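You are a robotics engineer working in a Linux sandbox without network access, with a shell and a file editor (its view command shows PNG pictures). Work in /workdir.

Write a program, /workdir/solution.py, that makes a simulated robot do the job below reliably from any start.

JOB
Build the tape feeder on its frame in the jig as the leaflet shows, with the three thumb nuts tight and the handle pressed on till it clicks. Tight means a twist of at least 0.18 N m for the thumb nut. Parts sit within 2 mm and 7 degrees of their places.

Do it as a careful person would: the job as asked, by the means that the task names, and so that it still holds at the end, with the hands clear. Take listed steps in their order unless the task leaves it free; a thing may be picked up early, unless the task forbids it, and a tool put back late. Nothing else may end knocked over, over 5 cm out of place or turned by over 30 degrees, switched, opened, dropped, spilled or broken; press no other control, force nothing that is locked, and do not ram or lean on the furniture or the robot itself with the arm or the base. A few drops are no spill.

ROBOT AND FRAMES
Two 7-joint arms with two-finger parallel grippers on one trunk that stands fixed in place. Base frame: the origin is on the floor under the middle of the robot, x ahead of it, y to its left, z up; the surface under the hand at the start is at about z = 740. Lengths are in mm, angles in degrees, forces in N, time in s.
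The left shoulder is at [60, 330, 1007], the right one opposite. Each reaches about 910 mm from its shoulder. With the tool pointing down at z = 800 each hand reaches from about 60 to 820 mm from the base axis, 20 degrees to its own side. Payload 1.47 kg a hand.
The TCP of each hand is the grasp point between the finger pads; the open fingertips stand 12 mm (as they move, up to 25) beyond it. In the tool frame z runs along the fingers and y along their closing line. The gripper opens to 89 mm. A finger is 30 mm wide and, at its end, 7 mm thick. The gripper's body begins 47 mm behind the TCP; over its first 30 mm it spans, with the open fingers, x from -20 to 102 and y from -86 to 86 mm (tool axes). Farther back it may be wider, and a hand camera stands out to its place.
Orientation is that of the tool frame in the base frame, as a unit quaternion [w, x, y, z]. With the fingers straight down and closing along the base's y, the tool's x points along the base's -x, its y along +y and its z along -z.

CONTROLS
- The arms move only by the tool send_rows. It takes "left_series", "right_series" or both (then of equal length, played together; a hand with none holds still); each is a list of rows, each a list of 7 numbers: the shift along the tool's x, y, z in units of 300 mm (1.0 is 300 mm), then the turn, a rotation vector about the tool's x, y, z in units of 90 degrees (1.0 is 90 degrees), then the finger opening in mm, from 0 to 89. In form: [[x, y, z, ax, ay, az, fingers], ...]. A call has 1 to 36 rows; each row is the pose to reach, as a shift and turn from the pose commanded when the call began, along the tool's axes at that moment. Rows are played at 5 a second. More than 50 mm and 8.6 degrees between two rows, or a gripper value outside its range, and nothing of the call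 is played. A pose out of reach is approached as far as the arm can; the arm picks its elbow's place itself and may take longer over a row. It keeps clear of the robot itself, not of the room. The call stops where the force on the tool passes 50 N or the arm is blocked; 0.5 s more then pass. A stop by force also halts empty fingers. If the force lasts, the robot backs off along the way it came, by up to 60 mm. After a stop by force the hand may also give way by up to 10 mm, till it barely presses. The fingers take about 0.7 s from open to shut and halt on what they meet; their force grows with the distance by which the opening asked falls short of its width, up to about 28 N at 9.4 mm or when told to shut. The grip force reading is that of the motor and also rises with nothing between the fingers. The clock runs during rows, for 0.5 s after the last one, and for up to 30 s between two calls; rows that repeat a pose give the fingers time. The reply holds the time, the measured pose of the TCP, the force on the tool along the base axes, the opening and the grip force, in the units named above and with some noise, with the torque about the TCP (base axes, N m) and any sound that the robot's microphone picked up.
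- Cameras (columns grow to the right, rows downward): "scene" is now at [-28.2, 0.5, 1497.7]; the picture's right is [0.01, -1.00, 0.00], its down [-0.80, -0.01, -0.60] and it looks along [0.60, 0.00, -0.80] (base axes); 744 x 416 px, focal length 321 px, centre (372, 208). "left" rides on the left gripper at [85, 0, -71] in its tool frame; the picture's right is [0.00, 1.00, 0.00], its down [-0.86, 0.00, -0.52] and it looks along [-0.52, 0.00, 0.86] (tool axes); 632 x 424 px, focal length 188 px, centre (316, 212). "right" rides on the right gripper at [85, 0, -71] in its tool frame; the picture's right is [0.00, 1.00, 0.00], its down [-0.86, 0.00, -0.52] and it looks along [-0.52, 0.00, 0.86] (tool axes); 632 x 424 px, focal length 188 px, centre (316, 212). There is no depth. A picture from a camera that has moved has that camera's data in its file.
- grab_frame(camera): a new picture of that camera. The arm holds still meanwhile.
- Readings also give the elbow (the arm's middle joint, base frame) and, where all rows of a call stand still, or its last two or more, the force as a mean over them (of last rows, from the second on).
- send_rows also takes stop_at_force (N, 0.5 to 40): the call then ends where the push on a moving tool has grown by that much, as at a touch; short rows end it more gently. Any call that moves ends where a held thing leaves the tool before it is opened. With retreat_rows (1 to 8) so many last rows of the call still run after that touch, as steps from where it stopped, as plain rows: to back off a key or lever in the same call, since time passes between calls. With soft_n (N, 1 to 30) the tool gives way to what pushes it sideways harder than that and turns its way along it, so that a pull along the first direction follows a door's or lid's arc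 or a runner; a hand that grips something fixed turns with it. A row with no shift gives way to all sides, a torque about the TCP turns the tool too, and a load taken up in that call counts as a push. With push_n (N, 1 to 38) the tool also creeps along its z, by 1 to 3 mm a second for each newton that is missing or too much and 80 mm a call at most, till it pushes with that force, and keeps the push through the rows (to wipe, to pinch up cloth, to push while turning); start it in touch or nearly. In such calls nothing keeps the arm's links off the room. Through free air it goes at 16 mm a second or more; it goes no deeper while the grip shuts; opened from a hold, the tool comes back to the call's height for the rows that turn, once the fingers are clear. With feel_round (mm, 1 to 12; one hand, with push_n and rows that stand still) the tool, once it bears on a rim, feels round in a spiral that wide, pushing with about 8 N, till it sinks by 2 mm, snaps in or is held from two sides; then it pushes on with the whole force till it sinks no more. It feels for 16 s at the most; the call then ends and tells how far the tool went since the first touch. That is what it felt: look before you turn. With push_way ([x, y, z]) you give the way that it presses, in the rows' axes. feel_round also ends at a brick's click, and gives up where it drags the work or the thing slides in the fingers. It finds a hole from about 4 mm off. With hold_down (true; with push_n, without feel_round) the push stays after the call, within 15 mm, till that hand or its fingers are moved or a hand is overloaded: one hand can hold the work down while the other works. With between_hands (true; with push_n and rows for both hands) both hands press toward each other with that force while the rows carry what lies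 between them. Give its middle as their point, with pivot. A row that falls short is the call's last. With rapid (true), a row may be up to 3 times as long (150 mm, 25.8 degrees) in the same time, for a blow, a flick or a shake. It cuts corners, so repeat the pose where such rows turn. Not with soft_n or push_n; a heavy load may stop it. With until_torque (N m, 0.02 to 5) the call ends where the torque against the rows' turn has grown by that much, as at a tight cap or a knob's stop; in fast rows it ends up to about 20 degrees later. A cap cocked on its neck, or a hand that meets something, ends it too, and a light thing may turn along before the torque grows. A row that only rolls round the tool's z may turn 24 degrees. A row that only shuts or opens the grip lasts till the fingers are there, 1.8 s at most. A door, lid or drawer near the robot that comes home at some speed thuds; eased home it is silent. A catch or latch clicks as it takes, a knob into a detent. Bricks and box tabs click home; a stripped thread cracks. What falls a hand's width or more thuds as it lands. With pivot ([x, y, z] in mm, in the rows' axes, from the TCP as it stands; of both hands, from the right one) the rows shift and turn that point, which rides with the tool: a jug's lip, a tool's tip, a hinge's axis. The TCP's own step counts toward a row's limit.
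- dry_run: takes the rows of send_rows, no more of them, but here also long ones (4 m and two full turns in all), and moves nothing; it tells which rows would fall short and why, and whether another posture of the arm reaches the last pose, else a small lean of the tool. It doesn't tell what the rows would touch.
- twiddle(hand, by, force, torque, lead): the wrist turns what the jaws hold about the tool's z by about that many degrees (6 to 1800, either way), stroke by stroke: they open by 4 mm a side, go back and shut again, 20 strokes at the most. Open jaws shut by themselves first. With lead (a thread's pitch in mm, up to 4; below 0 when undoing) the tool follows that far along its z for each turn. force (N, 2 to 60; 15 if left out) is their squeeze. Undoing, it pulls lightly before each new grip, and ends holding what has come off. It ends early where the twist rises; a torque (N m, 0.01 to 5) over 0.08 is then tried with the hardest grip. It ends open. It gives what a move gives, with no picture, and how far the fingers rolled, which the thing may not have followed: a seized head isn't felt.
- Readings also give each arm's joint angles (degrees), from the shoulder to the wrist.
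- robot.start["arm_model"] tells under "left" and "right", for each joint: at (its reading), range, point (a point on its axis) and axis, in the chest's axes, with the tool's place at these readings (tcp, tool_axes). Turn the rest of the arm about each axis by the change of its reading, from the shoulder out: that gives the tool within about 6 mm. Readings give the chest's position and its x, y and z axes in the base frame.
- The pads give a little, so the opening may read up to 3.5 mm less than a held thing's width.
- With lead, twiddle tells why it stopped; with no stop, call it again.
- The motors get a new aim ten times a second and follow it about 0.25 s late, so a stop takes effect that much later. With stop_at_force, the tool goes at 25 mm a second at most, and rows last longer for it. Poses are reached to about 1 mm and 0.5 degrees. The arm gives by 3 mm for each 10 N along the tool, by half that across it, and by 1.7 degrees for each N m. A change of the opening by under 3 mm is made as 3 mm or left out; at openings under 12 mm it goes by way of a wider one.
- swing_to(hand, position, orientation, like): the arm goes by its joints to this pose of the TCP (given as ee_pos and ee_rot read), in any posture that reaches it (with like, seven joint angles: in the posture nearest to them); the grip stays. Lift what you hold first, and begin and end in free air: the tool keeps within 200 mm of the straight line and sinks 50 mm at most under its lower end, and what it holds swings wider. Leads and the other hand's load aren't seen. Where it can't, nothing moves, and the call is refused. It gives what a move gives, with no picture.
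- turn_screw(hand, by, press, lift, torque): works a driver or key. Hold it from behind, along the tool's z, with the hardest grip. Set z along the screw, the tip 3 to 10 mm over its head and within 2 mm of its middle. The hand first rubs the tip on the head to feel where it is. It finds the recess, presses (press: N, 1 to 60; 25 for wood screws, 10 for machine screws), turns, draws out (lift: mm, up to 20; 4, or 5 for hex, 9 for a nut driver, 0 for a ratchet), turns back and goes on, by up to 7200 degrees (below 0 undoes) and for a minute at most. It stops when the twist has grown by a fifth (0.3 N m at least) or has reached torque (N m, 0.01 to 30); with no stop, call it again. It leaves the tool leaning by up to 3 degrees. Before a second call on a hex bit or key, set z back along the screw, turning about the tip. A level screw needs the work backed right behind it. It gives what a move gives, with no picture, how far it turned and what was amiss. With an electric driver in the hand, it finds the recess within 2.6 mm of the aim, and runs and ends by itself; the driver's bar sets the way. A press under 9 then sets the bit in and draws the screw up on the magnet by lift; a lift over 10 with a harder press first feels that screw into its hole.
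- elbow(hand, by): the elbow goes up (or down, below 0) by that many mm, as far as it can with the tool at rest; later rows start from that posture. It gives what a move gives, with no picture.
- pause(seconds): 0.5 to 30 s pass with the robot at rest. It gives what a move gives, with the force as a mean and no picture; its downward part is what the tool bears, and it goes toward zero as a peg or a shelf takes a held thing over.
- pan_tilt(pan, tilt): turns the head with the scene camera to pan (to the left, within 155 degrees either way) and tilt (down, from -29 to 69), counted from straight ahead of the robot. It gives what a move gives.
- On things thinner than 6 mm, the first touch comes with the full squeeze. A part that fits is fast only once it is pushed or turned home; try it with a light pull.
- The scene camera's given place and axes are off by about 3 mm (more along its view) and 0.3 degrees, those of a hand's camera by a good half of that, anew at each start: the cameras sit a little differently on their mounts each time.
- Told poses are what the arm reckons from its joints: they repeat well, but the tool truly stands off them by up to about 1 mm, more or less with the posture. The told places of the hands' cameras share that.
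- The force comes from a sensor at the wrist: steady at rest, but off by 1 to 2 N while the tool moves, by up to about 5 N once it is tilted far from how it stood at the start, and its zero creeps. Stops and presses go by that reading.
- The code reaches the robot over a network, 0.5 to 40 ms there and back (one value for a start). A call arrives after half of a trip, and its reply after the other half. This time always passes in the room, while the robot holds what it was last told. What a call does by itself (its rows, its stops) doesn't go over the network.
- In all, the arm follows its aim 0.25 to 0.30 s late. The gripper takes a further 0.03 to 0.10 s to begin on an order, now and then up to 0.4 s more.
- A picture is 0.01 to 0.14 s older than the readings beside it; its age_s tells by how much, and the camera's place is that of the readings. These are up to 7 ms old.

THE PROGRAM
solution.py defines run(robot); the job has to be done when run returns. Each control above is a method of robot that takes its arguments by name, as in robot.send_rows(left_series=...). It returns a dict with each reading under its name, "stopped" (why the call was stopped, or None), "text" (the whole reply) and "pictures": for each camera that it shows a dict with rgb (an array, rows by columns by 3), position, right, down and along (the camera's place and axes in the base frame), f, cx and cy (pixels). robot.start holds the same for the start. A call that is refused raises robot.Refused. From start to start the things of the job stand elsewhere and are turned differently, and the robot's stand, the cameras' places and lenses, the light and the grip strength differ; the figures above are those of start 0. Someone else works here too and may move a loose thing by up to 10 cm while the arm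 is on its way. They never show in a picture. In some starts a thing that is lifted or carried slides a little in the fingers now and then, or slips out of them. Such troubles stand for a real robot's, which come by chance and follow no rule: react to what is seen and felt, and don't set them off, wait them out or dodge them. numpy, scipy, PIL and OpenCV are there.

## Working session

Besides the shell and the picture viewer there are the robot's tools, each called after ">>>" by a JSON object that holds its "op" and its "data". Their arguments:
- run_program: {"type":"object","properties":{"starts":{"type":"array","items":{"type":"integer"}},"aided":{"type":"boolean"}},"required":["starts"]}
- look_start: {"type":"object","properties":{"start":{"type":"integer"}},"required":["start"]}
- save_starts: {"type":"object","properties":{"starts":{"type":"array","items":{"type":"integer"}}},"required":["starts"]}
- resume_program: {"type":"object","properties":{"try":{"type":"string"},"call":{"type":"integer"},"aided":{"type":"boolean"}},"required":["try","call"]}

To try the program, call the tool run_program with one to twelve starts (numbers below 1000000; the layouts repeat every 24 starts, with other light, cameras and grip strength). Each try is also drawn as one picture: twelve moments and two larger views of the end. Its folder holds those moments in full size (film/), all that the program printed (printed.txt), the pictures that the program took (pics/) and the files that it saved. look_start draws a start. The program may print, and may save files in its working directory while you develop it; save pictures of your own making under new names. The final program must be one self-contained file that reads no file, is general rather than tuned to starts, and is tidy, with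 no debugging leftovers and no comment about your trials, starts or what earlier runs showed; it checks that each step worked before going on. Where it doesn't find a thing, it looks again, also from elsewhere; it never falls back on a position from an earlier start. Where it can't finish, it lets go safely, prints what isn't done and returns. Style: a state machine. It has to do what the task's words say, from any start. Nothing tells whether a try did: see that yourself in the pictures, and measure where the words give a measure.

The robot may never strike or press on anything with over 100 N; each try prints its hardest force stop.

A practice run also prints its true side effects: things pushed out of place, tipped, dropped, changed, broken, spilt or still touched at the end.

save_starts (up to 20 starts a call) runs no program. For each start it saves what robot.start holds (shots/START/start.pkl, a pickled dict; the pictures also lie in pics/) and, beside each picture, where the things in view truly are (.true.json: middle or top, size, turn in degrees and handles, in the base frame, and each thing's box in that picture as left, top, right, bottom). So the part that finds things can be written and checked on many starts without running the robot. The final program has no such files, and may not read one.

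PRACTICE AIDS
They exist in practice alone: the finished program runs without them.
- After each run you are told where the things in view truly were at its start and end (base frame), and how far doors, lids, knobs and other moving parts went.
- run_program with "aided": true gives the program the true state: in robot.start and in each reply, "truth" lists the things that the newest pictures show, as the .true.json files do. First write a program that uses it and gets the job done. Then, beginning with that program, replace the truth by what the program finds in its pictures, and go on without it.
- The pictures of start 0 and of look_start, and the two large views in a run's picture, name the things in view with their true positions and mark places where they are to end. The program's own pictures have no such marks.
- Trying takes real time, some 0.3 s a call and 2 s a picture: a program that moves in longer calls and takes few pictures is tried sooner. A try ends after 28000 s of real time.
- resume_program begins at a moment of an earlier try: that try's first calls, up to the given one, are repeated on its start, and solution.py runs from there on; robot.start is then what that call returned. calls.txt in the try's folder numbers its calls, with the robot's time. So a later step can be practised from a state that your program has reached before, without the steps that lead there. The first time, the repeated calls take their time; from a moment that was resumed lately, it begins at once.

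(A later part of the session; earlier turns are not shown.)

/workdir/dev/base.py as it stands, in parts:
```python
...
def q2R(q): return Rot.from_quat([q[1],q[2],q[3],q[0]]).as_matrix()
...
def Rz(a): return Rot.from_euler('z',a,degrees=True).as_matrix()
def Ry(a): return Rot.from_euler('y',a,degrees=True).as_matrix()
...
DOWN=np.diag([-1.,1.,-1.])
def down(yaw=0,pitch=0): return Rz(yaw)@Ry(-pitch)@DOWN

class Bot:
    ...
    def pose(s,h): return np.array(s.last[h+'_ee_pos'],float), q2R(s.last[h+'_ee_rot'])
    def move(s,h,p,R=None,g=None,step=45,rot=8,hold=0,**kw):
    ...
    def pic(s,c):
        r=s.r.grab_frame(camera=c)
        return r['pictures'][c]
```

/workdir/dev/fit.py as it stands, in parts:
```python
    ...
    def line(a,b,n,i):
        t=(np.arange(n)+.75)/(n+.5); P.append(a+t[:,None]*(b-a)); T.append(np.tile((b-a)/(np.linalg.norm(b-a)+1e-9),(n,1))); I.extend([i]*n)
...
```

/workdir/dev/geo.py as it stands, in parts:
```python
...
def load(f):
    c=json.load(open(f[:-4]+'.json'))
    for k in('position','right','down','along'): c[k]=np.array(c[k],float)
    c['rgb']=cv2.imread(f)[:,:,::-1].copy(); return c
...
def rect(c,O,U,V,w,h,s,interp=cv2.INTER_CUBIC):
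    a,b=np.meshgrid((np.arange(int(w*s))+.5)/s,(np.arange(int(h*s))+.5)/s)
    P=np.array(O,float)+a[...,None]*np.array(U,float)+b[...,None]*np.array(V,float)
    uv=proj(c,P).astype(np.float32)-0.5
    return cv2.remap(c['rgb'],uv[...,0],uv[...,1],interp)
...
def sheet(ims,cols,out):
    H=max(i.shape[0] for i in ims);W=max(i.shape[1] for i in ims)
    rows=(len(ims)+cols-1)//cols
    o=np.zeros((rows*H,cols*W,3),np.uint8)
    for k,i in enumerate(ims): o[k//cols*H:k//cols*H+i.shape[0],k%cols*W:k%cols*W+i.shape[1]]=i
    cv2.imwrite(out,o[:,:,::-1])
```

View /tmp/a.png

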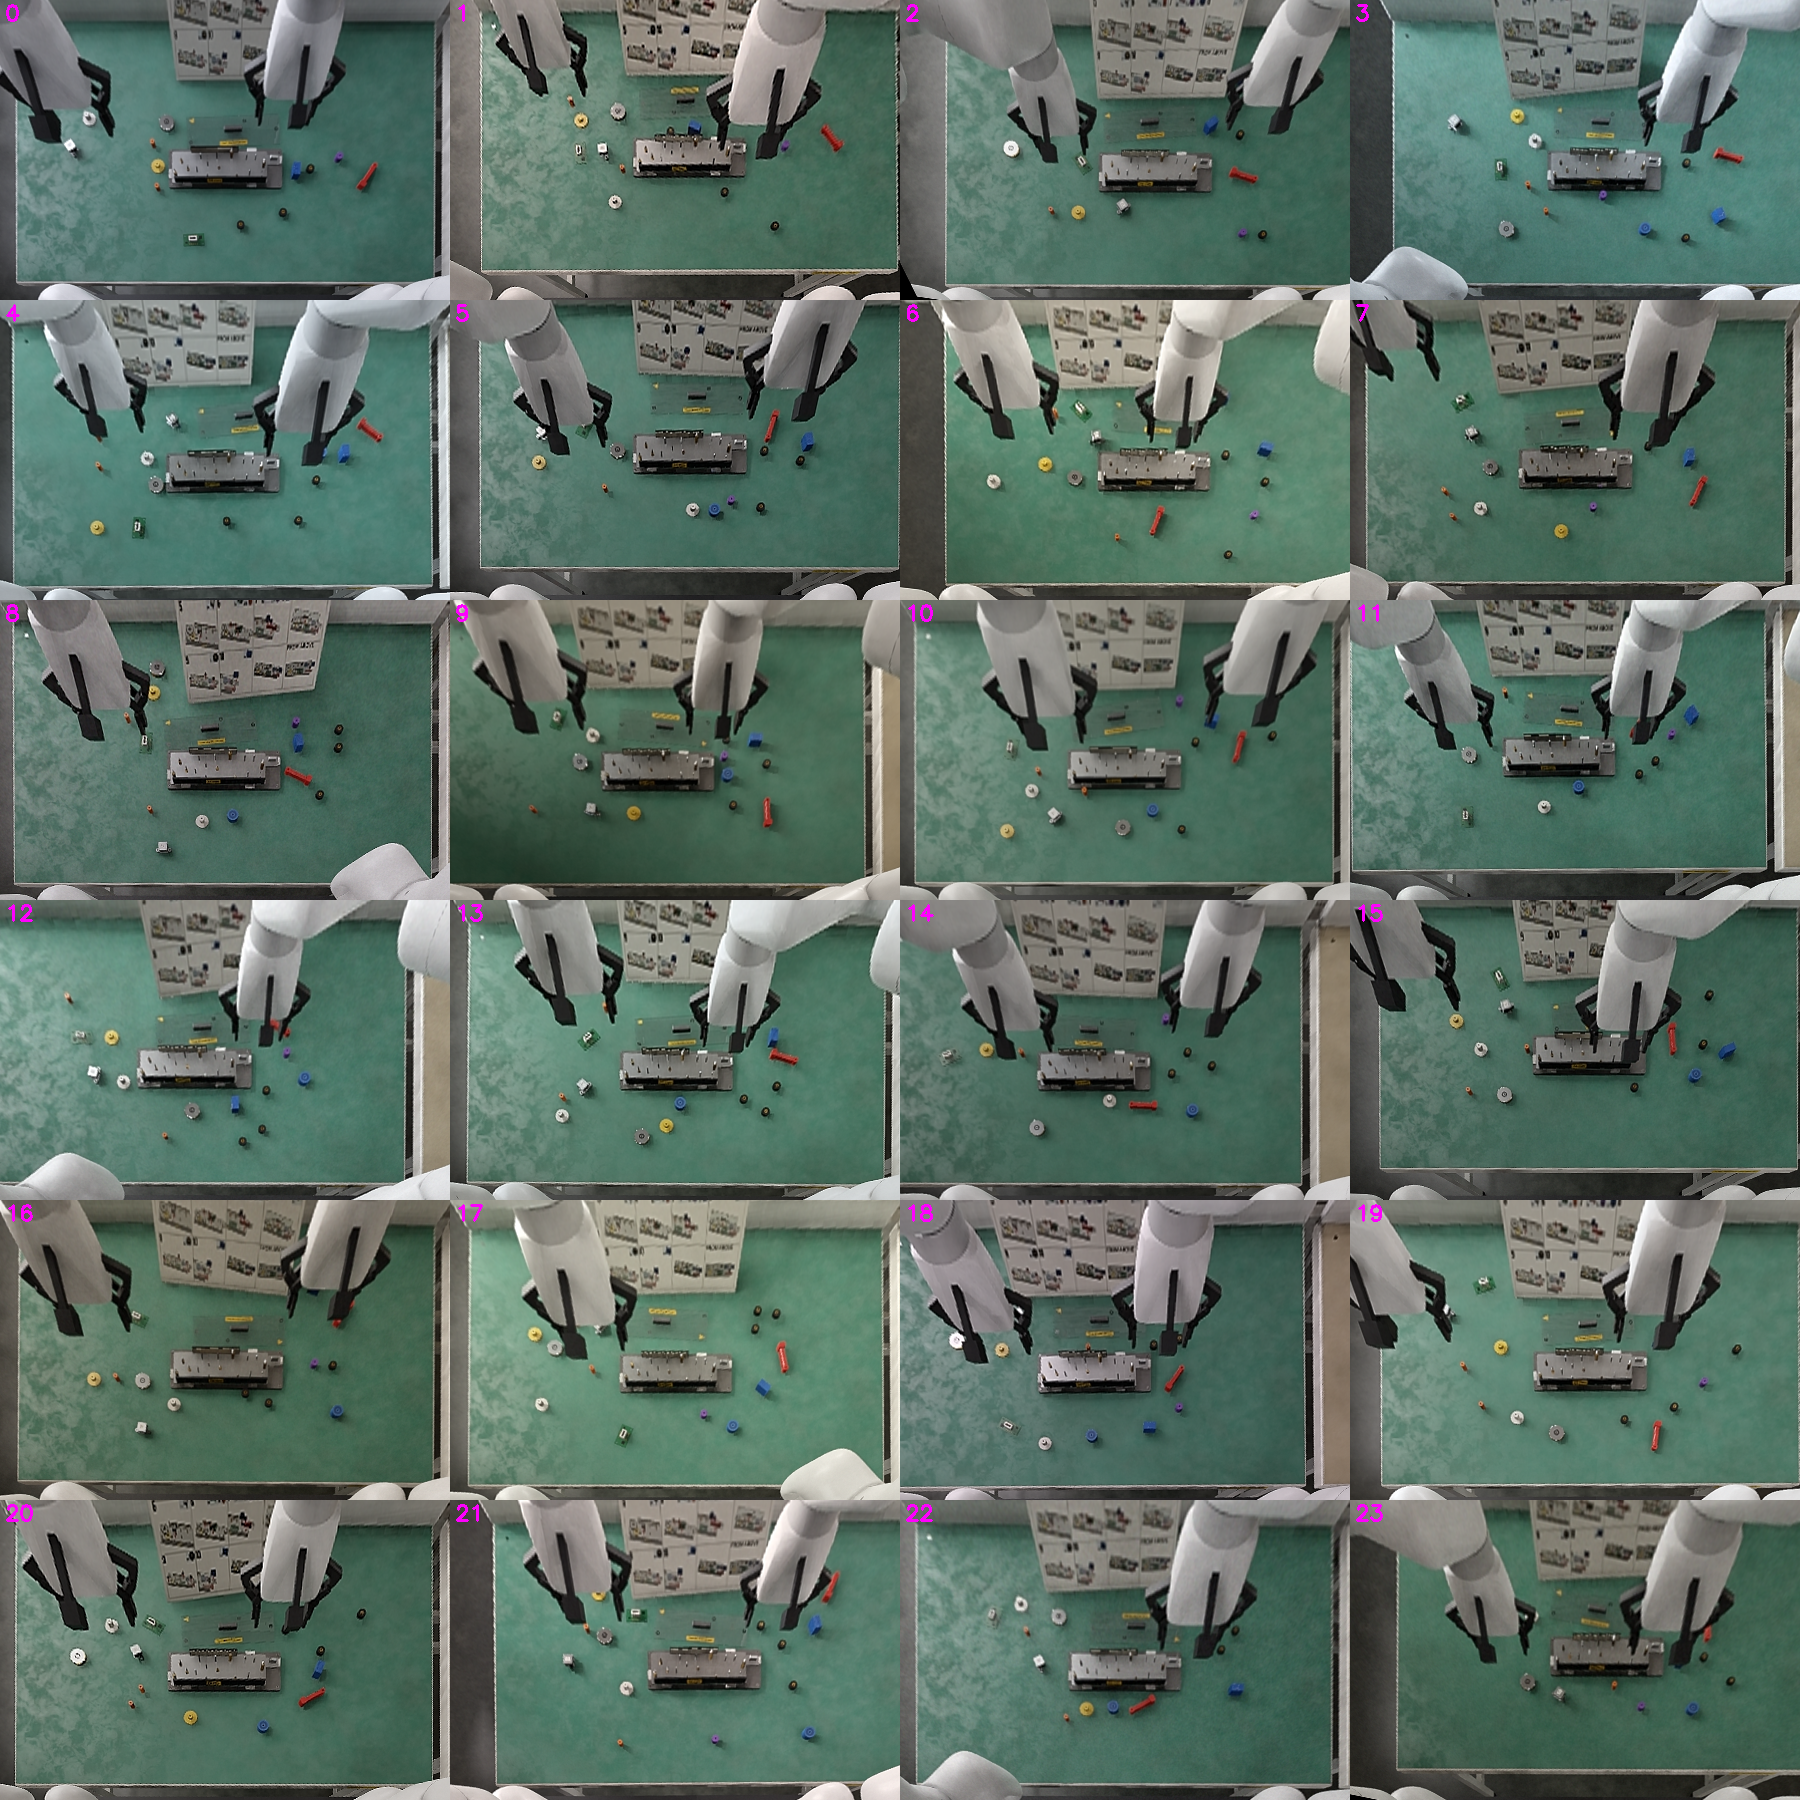

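```bash
cd /workdir; cat > dev/e4.py <<'E'
def run(robot):
    b=Bot(robot)
    log=[]
    def show(t,r,h='left'):
        R=q2R(r[h+'_ee_rot']); e=np.degrees(Rot.from_matrix(R@down(180).T).as_rotvec()).round(2)
        print(t,r['time_s'],r[h+'_ee_pos'],e,r[h+'_force'],r[h+'_gripper_width'],r[h+'_grip_force'],r['stopped'])
    h='left'
    b.move(h,[450,300,900],down(90)); show('m',b.move(h,[430,330,800],down(180)))
    for i in range(4): b.last=robot.pause(seconds=.5); show('pause',b.last)
    for d in ([.3,0,0],[.3,0,0],[-.3,0,0],[-.3,0,0],[0,.3,0],[0,.3,0],[0,-.3,0],[0,-1,0],[0,0,0],[0,0,0],[0,0,10],[0,0,-10],[20,0,0],[-20,0,0]):
        b.last=robot.send_rows(left_series=[[d[0]/300,d[1]/300,d[2]/300,0,0,0,89]]); show(str(d),b.last)
        b.last=robot.pause(seconds=.5); show('   pause',b.last)
    for i in range(4): show('servo',b.move(h,[430,330,800],down(180)))
    for g in (89,70,55,45,35,25,15,0):
        b.move(h,[430,330,772],down(180),g=g,hold=4)
        r=b.move(h,[430,330,745],down(180),step=2,stop_at_force=3); show('touch %d'%g,r)
        if g==89: print(r['text'])
        b.last=robot.pause(seconds=.5); show('   pause',b.last)
    b.move(h,[430,100,900],down(180),g=89)
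    # side views of the left gripper by the right camera
    b.move('right',[450,-250,950],down(-90))
    b.move('right',[450,-200,930],down(90,0)@np.eye(3)) if False else None
    R=Rz(90)@Ry(-70)@DOWN@Rz(180)
    b.move('right',[430,-120,870],down(-90,-40)); r=b.move('right',[430,-20,830],down(-90,-90)); print(r['text'])
    for yaw in (180,90):
        for g in (89,45,25,15,0):
            b.move(h,[430,100,900],down(yaw),g=g,hold=4)
            log.append((yaw,g,b.pose(h),b.last['left_gripper_width'],b.pic('right'),b.pic('left')))
    pickle.dump(log,open('log.pkl','wb'))
E
cat dev/base.py dev/e4.py > solution.py
```

```text
(no output)
```

>>> {"op": "run_program", "data": {"starts": [1], "aided": true}}

```text
start 1: the program ran to its end; ended at 104 s after 96 calls; force stops 0; side effects: none; picture: runs/007_start1/film.png
truly, at the start (base frame, mm): white gear middle [480.0, 196.0, 751.0], turned -111.0 degrees; yellow gear middle [751.0, 309.0, 747.0], turned -25.0 degrees; sprocket wheel middle [777.0, 184.0, 745.0], turned -163.0 degrees; stepper drive middle [645.0, 233.0, 751.0], turned -84.0 degrees; feeder control card middle [646.0, 313.0, 746.0], turned -174.0 degrees; guide roller middle [807.0, 339.0, 750.0], turned -27.0 degrees; guide roller middle [584.0, 170.0, 750.0], turned -8.0 degrees; peel wheel middle [783.0, -394.0, 749.0], turned -95.0 degrees; pinch wheel middle [660.0, -366.0, 749.0], turned 46.0 degrees; latch lever middle [687.0, -519.0, 749.0], turned -143.0 degrees; feeder side cover middle [813.0, -39.0, 748.0], turned 92.0 degrees; thumb nut middle [707.0, 11.0, 747.0], turned -163.0 degrees; thumb nut middle [507.0, -166.0, 747.0], turned -25.0 degrees; thumb nut middle [395.0, -331.0, 747.0], turned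 57.0 degrees; feeder handle middle [713.0, -68.0, 753.0], turned 66.0 degrees; feeder frame middle [626.0, -52.0, 766.0], turned -90.0 degrees
truly, at the end (base frame, mm): white gear middle [480.0, 196.0, 751.0], turned -111.0 degrees; yellow gear middle [751.0, 309.0, 747.0], turned -25.0 degrees; sprocket wheel middle [777.0, 184.0, 745.0], turned -163.0 degrees; stepper drive middle [645.0, 233.0, 751.0], turned -84.0 degrees; feeder control card middle [646.0, 313.0, 746.0], turned -174.0 degrees; guide roller middle [807.0, 339.0, 750.0], turned -27.0 degrees; guide roller middle [584.0, 170.0, 750.0], turned -8.0 degrees; feeder side cover middle [813.0, -39.0, 748.0], turned 92.0 degrees; thumb nut middle [707.0, 11.0, 747.0], turned -163.0 degrees; thumb nut middle [395.0, -331.0, 747.0], turned 57.0 degrees; feeder handle middle [713.0, -68.0, 753.0], turned 66.0 degrees; feeder frame middle [626.0, -52.0, 766.0], turned -90.0 degrees
.0] [ 0.11  0.11 -0.23] [0.2, 0.3, 0.3] 54.8 0.2 None
touch 45 57.8 [430.1, 329.8, 763.4] [-0.23  0.23  0.23] [0.1, -0.1, 0.7] 44.8 0.1 stopped in row 6 (left hand): the force on the tool changed by as much as was asked; the commanded pose now lies on the row's line, as far along as the tool got
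   pause 58.9 [430.1, 329.8, 763.4] [-0.23  0.23  0.23] [0.3, 0.0, 0.7] 44.8 0.1 None
touch 35 62.2 [430.2, 329.9, 764.6] [ 0.34 -0.34 -0.34] [0.0, 0.0, -0.1] 34.8 0.0 stopped in row 6 (left hand): the force on the tool changed by as much as was asked; the commanded pose now lies on the row's line, as far along as the tool got
   pause 63.2 [430.2, 330.0, 764.6] [ 0.34 -0.34 -0.34] [0.1, -0.2, 0.1] 34.8 0.4 None
touch 25 66.5 [430.0, 330.2, 765.2] [-0.23  0.46  0.34] [0.0, 0.4, 0.1] 24.8 0.7 stopped in row 6 (left hand): the force on the tool changed by as much as was asked; the commanded pose now lies on the row's line, as far along as the tool got
   pause 67.5 [429.7, 330.2, 765.1] [-0.34  0.    0.23] [-0.1, -0.1, 0.0] 24.8 0.0 None
touch 15 70.8 [430.1, 329.6, 765.3] [ 0.23 -0.11 -0.34] [0.2, -0.1, 0.2] 14.8 0.0 stopped in row 6 (left hand): the force on the tool changed by as much as was asked; the commanded pose now lies on the row's line, as far along as the tool got
   pause 71.8 [430.1, 329.6, 765.3] [ 0.23 -0.11 -0.34] [0.3, -0.2, 0.2] 14.8 0.0 None
touch 0 75.1 [430.2, 329.7, 764.5] [-0.23  0.34  0.34] [0.1, -0.1, -0.2] 0.0 22.3 stopped in row 6 (left hand): the force on the tool changed by as much as was asked; the commanded pose now lies on the row's line, as far along as the tool got
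   pause 76.2 [430.3, 329.7, 764.5] [-0.23  0.34  0.34] [0.2, -0.2, -0.1] 0.0 22.1 None
time_s: 84.8
left_ee_pos: [429.1, 99.7, 899.1]
left_ee_rot: [0.0, 1.0, -0.001, 0.002]
left_force: [-0.2, 0.2, -0.2]
left_wrist_torque: [-0.01, -0.03, -0.01]
left_gripper_width: 88.8
left_grip_force: 0.0
left_joint angles: [76.5, -2.5, -44.3, 130.8, -2.4, 50.8, 33.7]
left_elbow: [101.1, 313.9, 1300.9]
right_ee_pos: [430.9, -19.6, 829.8]
right_ee_rot: [0.5, -0.5, -0.5, -0.5]
right_force: [-0.2, -0.3, 0.5]
right_wrist_torque: [-0.08, -0.02, -0.02]
right_gripper_width: 88.8
right_grip_force: 0.1
right_joint angles: [36.0, 37.6, -26.0, 133.5, 107.9, 101.6, -164.3]
right_elbow: [247.9, -222.0, 1210.0]
right joints allow a turn about the tool's z of: [340.0, -10.0]
chest position: [0.0, 0.0, 1007.0]
chest axes: [[1.0, 0.0, 0.0], [0.0, 1.0, 0.0], [0.0, 0.0, 1.0]]
head pan, tilt: [-10.1, 51.7]
```

```bash
cd /workdir/dev; cut -c1-105 ../runs/007_start1/printed.txt | grep -v -E "^(left_|right_|chest|head|time)" | head -50; python3 -c "
from geo import *
import pickle
L=pickle.load(open('../runs/007_start1/log.pkl','rb'))
ims=[];im2=[]
for yaw,g,(p,R),w,c,cl in L:
    im=rect(c,p+[-65,0,75],[1,0,0],[0,0,-1],130,110,2.8).copy()
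    for k in range(-60,61,10): cv2.line(im,(int((65+k)*2.8),296),(int((65+k)*2.8),308),(255,0,0))
    for k in range(-30,71,10): cv2.line(im,(0,int((75-k)*2.8)),(10 if k else 30,int((75-k)*2.8)),(255,0,0))
    ims.append(im)
    if yaw==180: im2.append(cv2.resize(cl['rgb'][170:424,166:466],None,fx=1.21,fy=1.21))
sheet(ims+im2,5,'/tmp/a.png')
"
```

```text
m 6.1 [430.3, 330.7, 800.1] [-0.34  0.    0.  ] [0.0, 0.0, 0.0] 88.8 0.1 None
pause 7.2 [430.3, 330.6, 800.1] [-0.34  0.11  0.11] [-0.1, -0.1, 0.2] 88.8 0.1 None
pause 8.2 [430.3, 330.7, 800.1] [-0.34  0.11  0.11] [-0.2, -0.1, 0.0] 88.8 0.0 None
pause 9.2 [430.3, 330.7, 800.1] [-0.34  0.11  0.11] [-0.2, -0.1, -0.1] 88.8 0.1 None
pause 10.2 [430.3, 330.7, 800.1] [-0.34  0.11  0.11] [-0.1, 0.0, 0.0] 88.8 0.1 None
[0.3, 0, 0] 11.1 [430.3, 330.7, 800.1] [-0.34  0.11  0.11] [0.0, 0.0, -0.1] 88.8 0.0 None
   pause 12.1 [430.3, 330.7, 800.1] [-0.34  0.11  0.11] [-0.1, -0.4, 0.1] 88.8 0.1 None
[0.3, 0, 0] 12.9 [430.3, 330.7, 800.1] [-0.34  0.11  0.11] [0.0, -0.2, 0.0] 88.8 0.1 None
   pause 13.9 [430.3, 330.7, 800.1] [-0.34  0.11  0.11] [0.3, 0.0, 0.4] 88.8 0.0 None
[-0.3, 0, 0] 14.7 [430.3, 330.7, 800.1] [-0.34  0.11  0.11] [0.0, -0.2, 0.0] 88.8 0.2 None
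   pause 15.8 [430.3, 330.7, 800.1] [-0.34  0.11  0.11] [0.1, -0.1, 0.1] 88.8 0.1 None
[-0.3, 0, 0] 16.6 [430.3, 330.7, 800.1] [-0.34  0.11  0.11] [0.1, -0.2, 0.0] 88.8 0.1 None
   pause 17.6 [430.3, 330.7, 800.1] [-0.34  0.11  0.11] [0.0, -0.1, 0.2] 88.8 0.1 None
[0, 0.3, 0] 18.4 [430.3, 330.7, 800.1] [-0.34  0.11  0.11] [0.0, 0.0, 0.1] 88.8 0.1 None
   pause 19.4 [430.3, 330.7, 800.1] [-0.34  0.11  0.11] [-0.1, -0.1, 0.0] 88.8 0.0 None
[0, 0.3, 0] 20.2 [430.1, 329.6, 799.9] [-0.34  0.11  0.11] [0.0, 0.0, 0.0] 88.8 0.1 None
   pause 21.2 [430.1, 329.7, 799.9] [-0.34  0.11  0.11] [0.1, -0.5, -0.2] 88.8 0.0 None
[0, -0.3, 0] 22.0 [430.1, 329.7, 799.9] [-0.34  0.11  0.11] [0.0, -0.3, 0.0] 88.8 0.1 None
   pause 23.1 [430.1, 329.7, 799.9] [-0.34  0.11  0.11] [0.1, -0.2, 0.1] 88.8 0.2 None
[0, -1, 0] 23.9 [430.1, 331.4, 799.9] [-0.34  0.11  0.11] [0.0, 0.0, 0.1] 88.8 0.1 None
   pause 24.9 [430.1, 331.4, 799.9] [-0.34  0.11  0.11] [0.2, -0.1, 0.0] 88.8 0.1 None
[0, 0, 0] 25.7 [430.1, 331.4, 799.9] [-0.34  0.11  0.11] [0.2, 0.1, -0.1] 88.8 0.0 None
   pause 26.7 [430.1, 331.4, 799.9] [-0.34  0.11  0.11] [-0.1, -0.1, 0.0] 88.8 0.1 None
[0, 0, 0] 27.5 [430.1, 331.4, 799.9] [-0.34  0.11  0.11] [0.4, 0.1, 0.2] 88.8 0.0 None
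   pause 28.6 [430.1, 331.4, 799.9] [-0.34  0.11  0.11] [0.1, 0.0, -0.2] 88.8 0.1 None
[0, 0, 10] 29.4 [430.5, 330.7, 790.1] [-0.34  0.11  0.  ] [0.2, 0.0, 0.2] 88.8 0.1 None
   pause 30.4 [430.4, 331.1, 790.1] [-0.34  0.11  0.11] [0.0, 0.1, 0.1] 88.8 0.0 None
[0, 0, -10] 31.2 [430.1, 331.2, 799.3] [-0.34  0.    0.11] [0.0, -0.1, -0.2] 88.8 0.0 None
   pause 32.2 [430.0, 331.2, 800.3] [-0.34  0.    0.11] [0.1, 0.0, -0.1] 88.8 0.1 None
[20, 0, 0] 33.0 [450.3, 331.2, 800.0] [-0.34  0.11  0.11] [0.2, -0.2, 0.1] 88.8 0.0 None
   pause 34.1 [449.8, 331.1, 799.7] [-0.34  0.11  0.11] [0.0, -0.2, -0.1] 88.8 0.1 None
[-20, 0, 0] 34.9 [430.3, 330.4, 799.9] [-0.34  0.    0.11] [-0.1, 0.2, -0.3] 88.8 0.1 None
   pause 35.9 [430.3, 331.5, 799.9] [-0.34  0.11  0.11] [0.1, 0.2, 0.0] 88.8 0.0 None
servo 36.7 [430.0, 329.2, 799.9] [ 0.23 -0.    0.11] [0.1, 0.1, -0.2] 88.8 0.0 None
servo 37.5 [430.0, 330.1, 799.9] [ 0.23 -0.    0.11] [0.3, -0.1, 0.0] 88.8 0.1 None
servo 38.3 [430.0, 330.3, 799.9] [-0.34  0.   -0.34] [0.3, -0.1, 0.1] 88.8 0.1 None
servo 39.1 [430.1, 330.1, 799.9] [ 0.23 -0.11  0.11] [0.1, 0.0, 0.0] 88.8 0.0 None
touch 89 43.7 [430.5, 329.3, 752.3] [ 0.23 -0.    0.  ] [0.0, 0.3, -0.1] 88.8 0.1 stopped in row 12 (left
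left joints allow a turn about the tool's z of: [170.0, -220.0]
stopped in row 12 (left hand): the force on the tool changed by as much as was asked; the commanded pose 
   pause 44.8 [430.4, 329.2, 752.3] [ 0.23 -0.    0.11] [0.2, 0.4, 0.5] 88.8 0.2 None
touch 70 48.8 [429.9, 330.7, 758.6] [0. 0. 0.] [0.2, -0.3, 0.5] 70.0 0.3 stopped in row 9 (left hand): th
   pause 49.8 [429.7, 330.8, 758.6] [-0.   -0.11  0.  ] [0.5, -0.4, 0.7] 70.0 0.0 None
touch 55 53.4 [430.0, 329.8, 762.0] [ 0.11  0.11 -0.23] [-0.2, 0.1, 0.7] 54.8 0.1 stopped in row 7 (left 
   pause 54.4 [430.0, 329.8, 762.0] [ 0.11  0.11 -0.23] [0.2, 0.3, 0.3] 54.8 0.2 None
touch 45 57.8 [430.1, 329.8, 763.4] [-0.23  0.23  0.23] [0.1, -0.1, 0.7] 44.8 0.1 stopped in row 6 (left 
   pause 58.9 [430.1, 329.8, 763.4] [-0.23  0.23  0.23] [0.3, 0.0, 0.7] 44.8 0.1 None
touch 35 62.2 [430.2, 329.9, 764.6] [ 0.34 -0.34 -0.34] [0.0, 0.0, -0.1] 34.8 0.0 stopped in row 6 (left 
   pause 63.2 [430.2, 330.0, 764.6] [ 0.34 -0.34 -0.34] [0.1, -0.2, 0.1] 34.8 0.4 None
touch 25 66.5 [430.0, 330.2, 765.2] [-0.23  0.46  0.34] [0.0, 0.4, 0.1] 24.8 0.7 stopped in row 6 (left h
```

View /tmp/a.png

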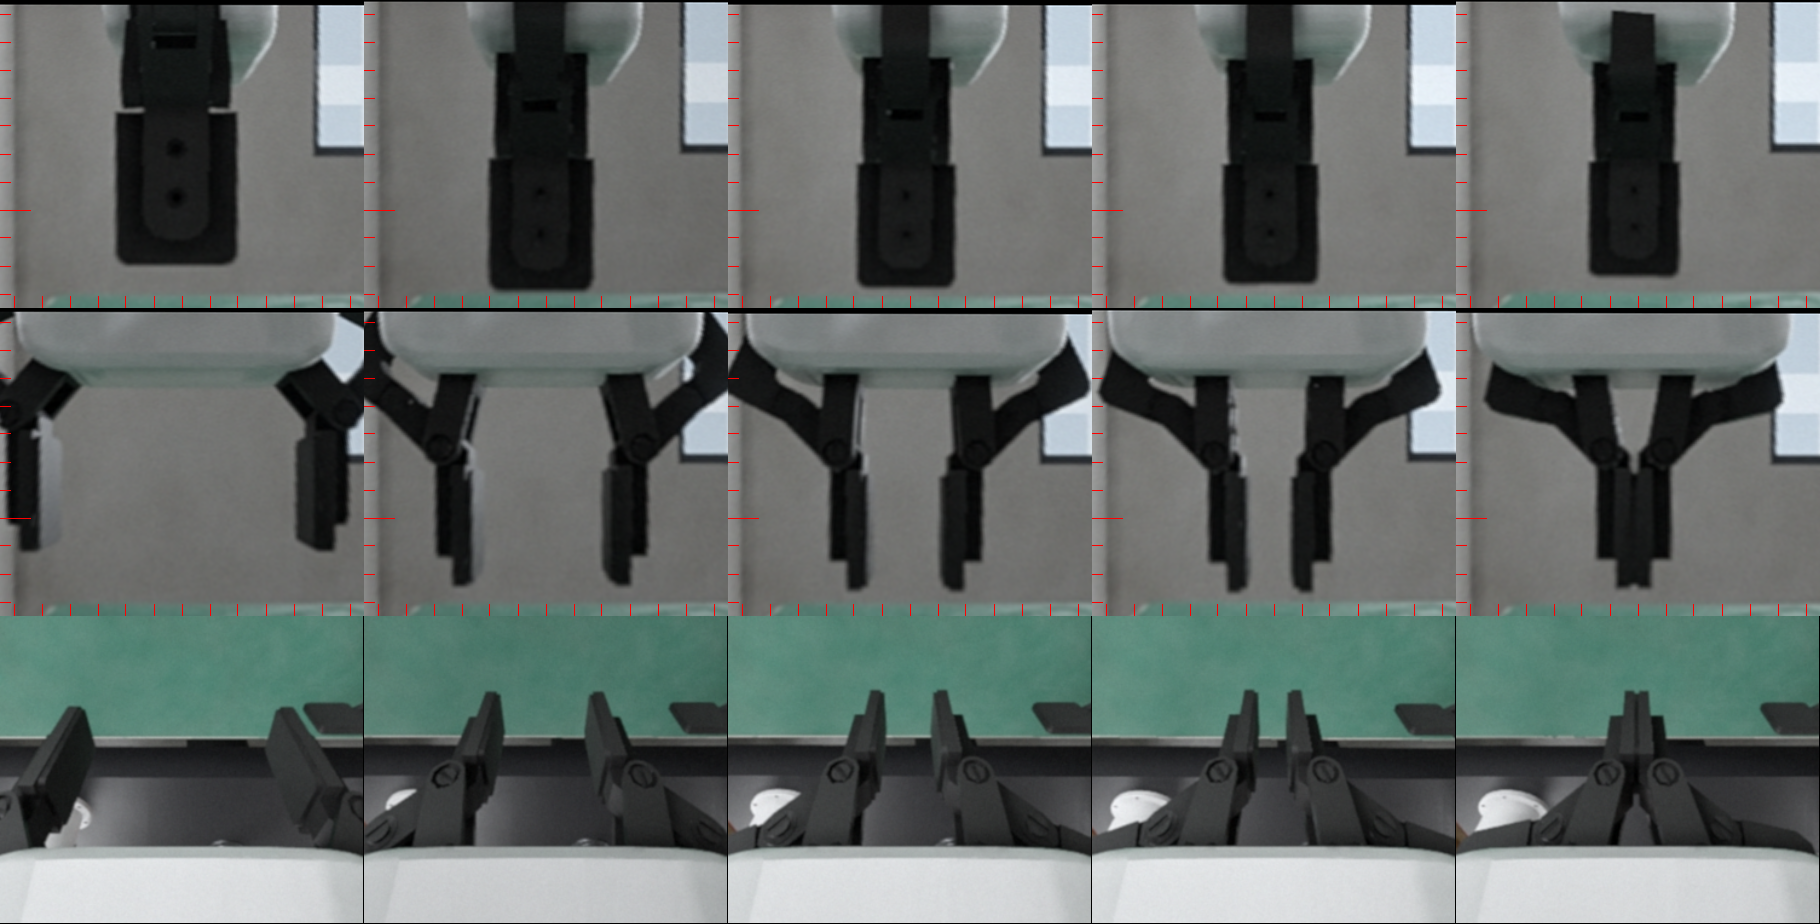

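```bash
cd /workdir; cat > dev/e5.py <<'E'
def tip(g): return float(np.interp(g,[0,15,25,35,45,55,70,89],[24.5,25.2,25.1,24.5,23.4,21.8,18.5,12.2]))
def turn(b,h,p,y0,y1):
    n=max(1,int(math.ceil(abs(y1-y0)/120))); p0,_=b.pose(h)
    for i in range(1,n+1): b.move(h,p0+(np.array(p)-p0)*i/n,down(y0+(y1-y0)*i/n))
def run(robot):
    b=Bot(robot); log=[]
    jobs={'left':[('card',(345,104),180+3,14,743),('yellow',(586,223),180,18,746),('stepper',(640,503),125+90,28,749),('white',(741,450),180,16,748),('sprocket',(726,193),210,47,741),('roller',(511,222),180,14,748)],
      'right':[('nut',(430,-189),-180,26,743),('lever',(550,-467),146-360,12,742),('handle',(563,-230),-184,22,750),('peel',(743,-240),-180,36,745),('pinch',(611,-372),-180,22,745),('cover',(703,-25),-87,12,746)]}
    for h,o,sg in(('left','right',1),('right','left',-1)):
        if sg==1:
            turn(b,'left',[450,300,950],0,180); turn(b,'right',[450,-250,950],0,-90)
        else:
            b.move('right',[430,-200,900],down(-90,-40)); turn(b,'right',[450,-300,950],-90,-180); turn(b,'left',[450,250,950],y,90)
        b.move(o,[430,-120*sg,870],down(-90*sg,-40)); b.move(o,[430,-20*sg,830],down(-90*sg,-90))
        y=180*sg
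        for name,xy,yaw,w,zt in jobs[h]:
            z=zt+tip(w)
            b.move(h,[450,250*sg,930]); turn(b,h,[*xy,850],y,yaw); y=yaw
            b.move(h,[*xy,z+25],down(y),g=w+12,hold=3); b.move(h,[*xy,z],down(y),step=10,stop_at_force=5)
            r=b.move(h,[*xy,z],down(y),g=0,hold=4); print(name,r[h+'_ee_pos'],r[h+'_gripper_width'],r[h+'_grip_force'],r[h+'_force'],r['stopped'])
            if name=='cover':
                b.move(h,[*xy,z+30]); log.append((name,'own',b.pose(h),b.pic(h)))
            else:
                b.move(h,[*xy,850]); turn(b,h,[430,200*sg,925],y,180*sg)
                log.append((name,'own',b.pose(h),b.pic(h)))
                b.move(h,[430,30*sg,940]); log.append((name,'s1',b.pose(h),b.pic(o)))
                b.move(h,[430,10*sg,940],down(90*sg)); log.append((name,'s2',b.pose(h),b.pic(o)))
                b.move(h,[430,25*sg,905],down(90*sg,-70)); log.append((name,'bot',b.pose(h),b.pic(o)))
                print(b.last[h+'_gripper_width'],b.last[h+'_ee_pos'])
                b.move(h,[430,200*sg,925],down(90*sg)); turn(b,h,[*xy,850],90*sg,y)
            b.move(h,[*xy,z+6],down(y)); r=b.move(h,[*xy,z-3],down(y),step=2,stop_at_force=3); print('  down',r[h+'_ee_pos'],z)
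            b.move(h,r[h+'_ee_pos'],g=w+12,hold=3); b.move(h,[*xy,850])
    pickle.dump(log,open('log.pkl','wb'))
E
cat dev/base.py dev/e5.py > solution.py
```

```text
(no output)
```

>>> {"op": "run_program", "data": {"starts": [0], "aided": true}}

```text
start 0: the program ran to its end; ended at 377 s after 243 calls; force stops 2, the hardest at 57 N; side effects: none; picture: runs/008_start0/film.png
truly, at the start (base frame, mm): white gear middle [741.0, 450.0, 751.0], turned 120.0 degrees; yellow gear middle [586.0, 223.0, 747.0], turned -114.0 degrees; sprocket wheel middle [726.0, 193.0, 745.0], turned -100.0 degrees; stepper drive middle [640.0, 503.0, 751.0], turned 125.0 degrees; feeder control card middle [345.0, 104.0, 746.0], turned -87.0 degrees; guide roller middle [654.0, 237.0, 750.0], turned 93.0 degrees; guide roller middle [511.0, 222.0, 750.0], turned -21.0 degrees; peel wheel middle [743.0, -240.0, 749.0], turned 21.0 degrees; pinch wheel middle [611.0, -372.0, 749.0], turned -141.0 degrees; latch lever middle [550.0, -467.0, 749.0], turned 146.0 degrees; feeder side cover middle [703.0, -25.0, 748.0], turned -87.0 degrees; thumb nut middle [430.0, -189.0, 747.0], turned 51.0 degrees; thumb nut middle [390.0, -50.0, 747.0], turned -39.0 degrees; thumb nut middle [573.0, -278.0, 747.0], turned -10.0 degrees; feeder handle middle [563.0, -230.0, 753.0], turned -4.0 degrees; feeder frame middle [576.0, -2.0, 766.0], turned -90.0 degrees
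truly, at the end (base frame, mm): sprocket wheel middle [726.0, 193.0, 745.0], turned -100.0 degrees; feeder control card middle [347.0, 95.0, 746.0], turned -87.0 degrees; guide roller middle [654.0, 237.0, 750.0], turned 93.0 degrees; peel wheel middle [743.0, -240.0, 749.0], turned 13.0 degrees; pinch wheel middle [611.0, -372.0, 749.0], turned -144.0 degrees; latch lever middle [550.0, -469.0, 749.0], turned 146.0 degrees; feeder side cover middle [705.0, -25.0, 748.0], turned -87.0 degrees; thumb nut middle [431.0, -190.0, 747.0], turned 51.0 degrees; thumb nut middle [390.0, -50.0, 747.0], turned -39.0 degrees; thumb nut middle [573.0, -278.0, 747.0], turned -10.0 degrees; feeder handle middle [563.0, -230.0, 753.0], turned -4.0 degrees; feeder frame middle [576.0, -2.0, 766.0], turned -90.0 degrees; tape feeder leaflet middle [968.0, -47.0, 873.0], turned -90.0 degrees
card [345.8, 103.0, 778.0] 4.5 0.1 [0.1, -0.1, 0.1] stopped in row 3 (left hand): the force on the tool passed its limit at 57 N (the readings are from after the stop); the commanded pose is now the measured one
0.0 [430.5, 25.5, 904.8]
  down [345.0, 105.7, 777.3] 768.1533333333333
yellow [586.4, 223.2, 772.1] 14.7 28.3 [-0.1, 0.1, 1.9] None
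14.7 [429.6, 24.4, 904.7]
  down [585.8, 223.0, 769.5] 771.17
stepper [640.4, 503.2, 773.6] 27.5 27.5 [0.1, 0.2, 0.3] None
27.5 [429.7, 25.2, 904.5]
  down [640.2, 503.5, 777.1] 773.92
white [741.1, 450.4, 773.1] 0.0 22.7 [-0.4, 0.5, 0.2] None
0.0 [429.6, 25.5, 905.2]
  down [740.9, 450.2, 770.0] 773.19
sprocket [726.3, 192.4, 764.9] 46.7 28.3 [-0.2, 0.5, 0.1] None
46.7 [429.8, 25.0, 905.2]
  down [726.9, 193.0, 764.8] 764.08
roller [511.4, 222.0, 773.4] 14.1 28.0 [0.3, 0.2, 0.2] None
14.1 [430.4, 25.2, 904.8]
  down [511.5, 221.3, 778.1] 773.1533333333333
nut [430.3, -189.2, 767.8] 25.6 27.9 [-0.3, -0.1, 0.2] None
25.6 [430.9, -25.6, 904.8]
  down [430.7, -189.1, 767.8] 768.04
lever [549.8, -467.1, 767.1] 12.0 27.7 [-0.3, -0.1, 0.4] None
12.0 [431.0, -25.3, 905.1]
  down [550.2, -467.9, 767.0] 767.06
handle [563.4, -230.1, 775.0] 22.1 27.8 [-0.1, 0.0, 0.9] None
22.1 [430.5, -25.3, 905.1]
  down [563.3, -229.9, 775.2] 775.13
peel [742.5, -240.0, 769.7] 36.0 27.5 [-0.2, -0.3, 1.1] None
36.0 [429.7, -24.9, 904.8]
  down [742.5, -240.3, 767.2] 769.39
pinch [611.5, -371.4, 770.3] 22.1 28.1 [0.0, -0.1, 0.4] None
21.6 [429.8, -24.8, 904.9]
  down [611.0, -371.6, 770.4] 770.13
cover [703.7, -24.5, 771.4] 14.1 28.1 [0.4, 0.2, 0.5] None
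  down [703.5, -24.4, 771.2] 771.06
```

```bash
cd /workdir/dev; python3 -c "
from geo import *
import pickle
L=pickle.load(open('../runs/008_start0/log.pkl','rb'))
ims=[]
for names in (['yellow','stepper','sprocket','roller'],['nut','lever','handle','peel']):
  ims=[]
  for n,k,(p,R),c in L:
    if n not in names: continue
    C=p+R[:,2]*22
    if k=='own':
        im=cv2.resize(c['rgb'][150:330,226:406],None,fx=2,fy=2,interpolation=cv2.INTER_CUBIC)
    else:
        U=np.array([1.,0,0]); V=np.array([0,0,-1.]) if k!='bot' else -R[:,0]
        im=rect(c,C-U*30-V*30,U,V,60,60,6).copy()
        for j in range(0,61,5): cv2.line(im,(j*6,350 if j%10 else 340),(j*6,360),(255,0,0)); cv2.line(im,(0,j*6),(10 if j%10 else 20,j*6),(255,0,0))
    ims.append((255*(im/255.)**.7).astype(np.uint8))
  sheet(ims,4,'/tmp/%s.png'%names[0])
"; grep -n "" ../runs/008_start0/calls.txt | sed -n '1,3p'
```

```text
1:1 3.0 s send_rows
2:2 5.9 s send_rows
3:3 8.9 s send_rows
```

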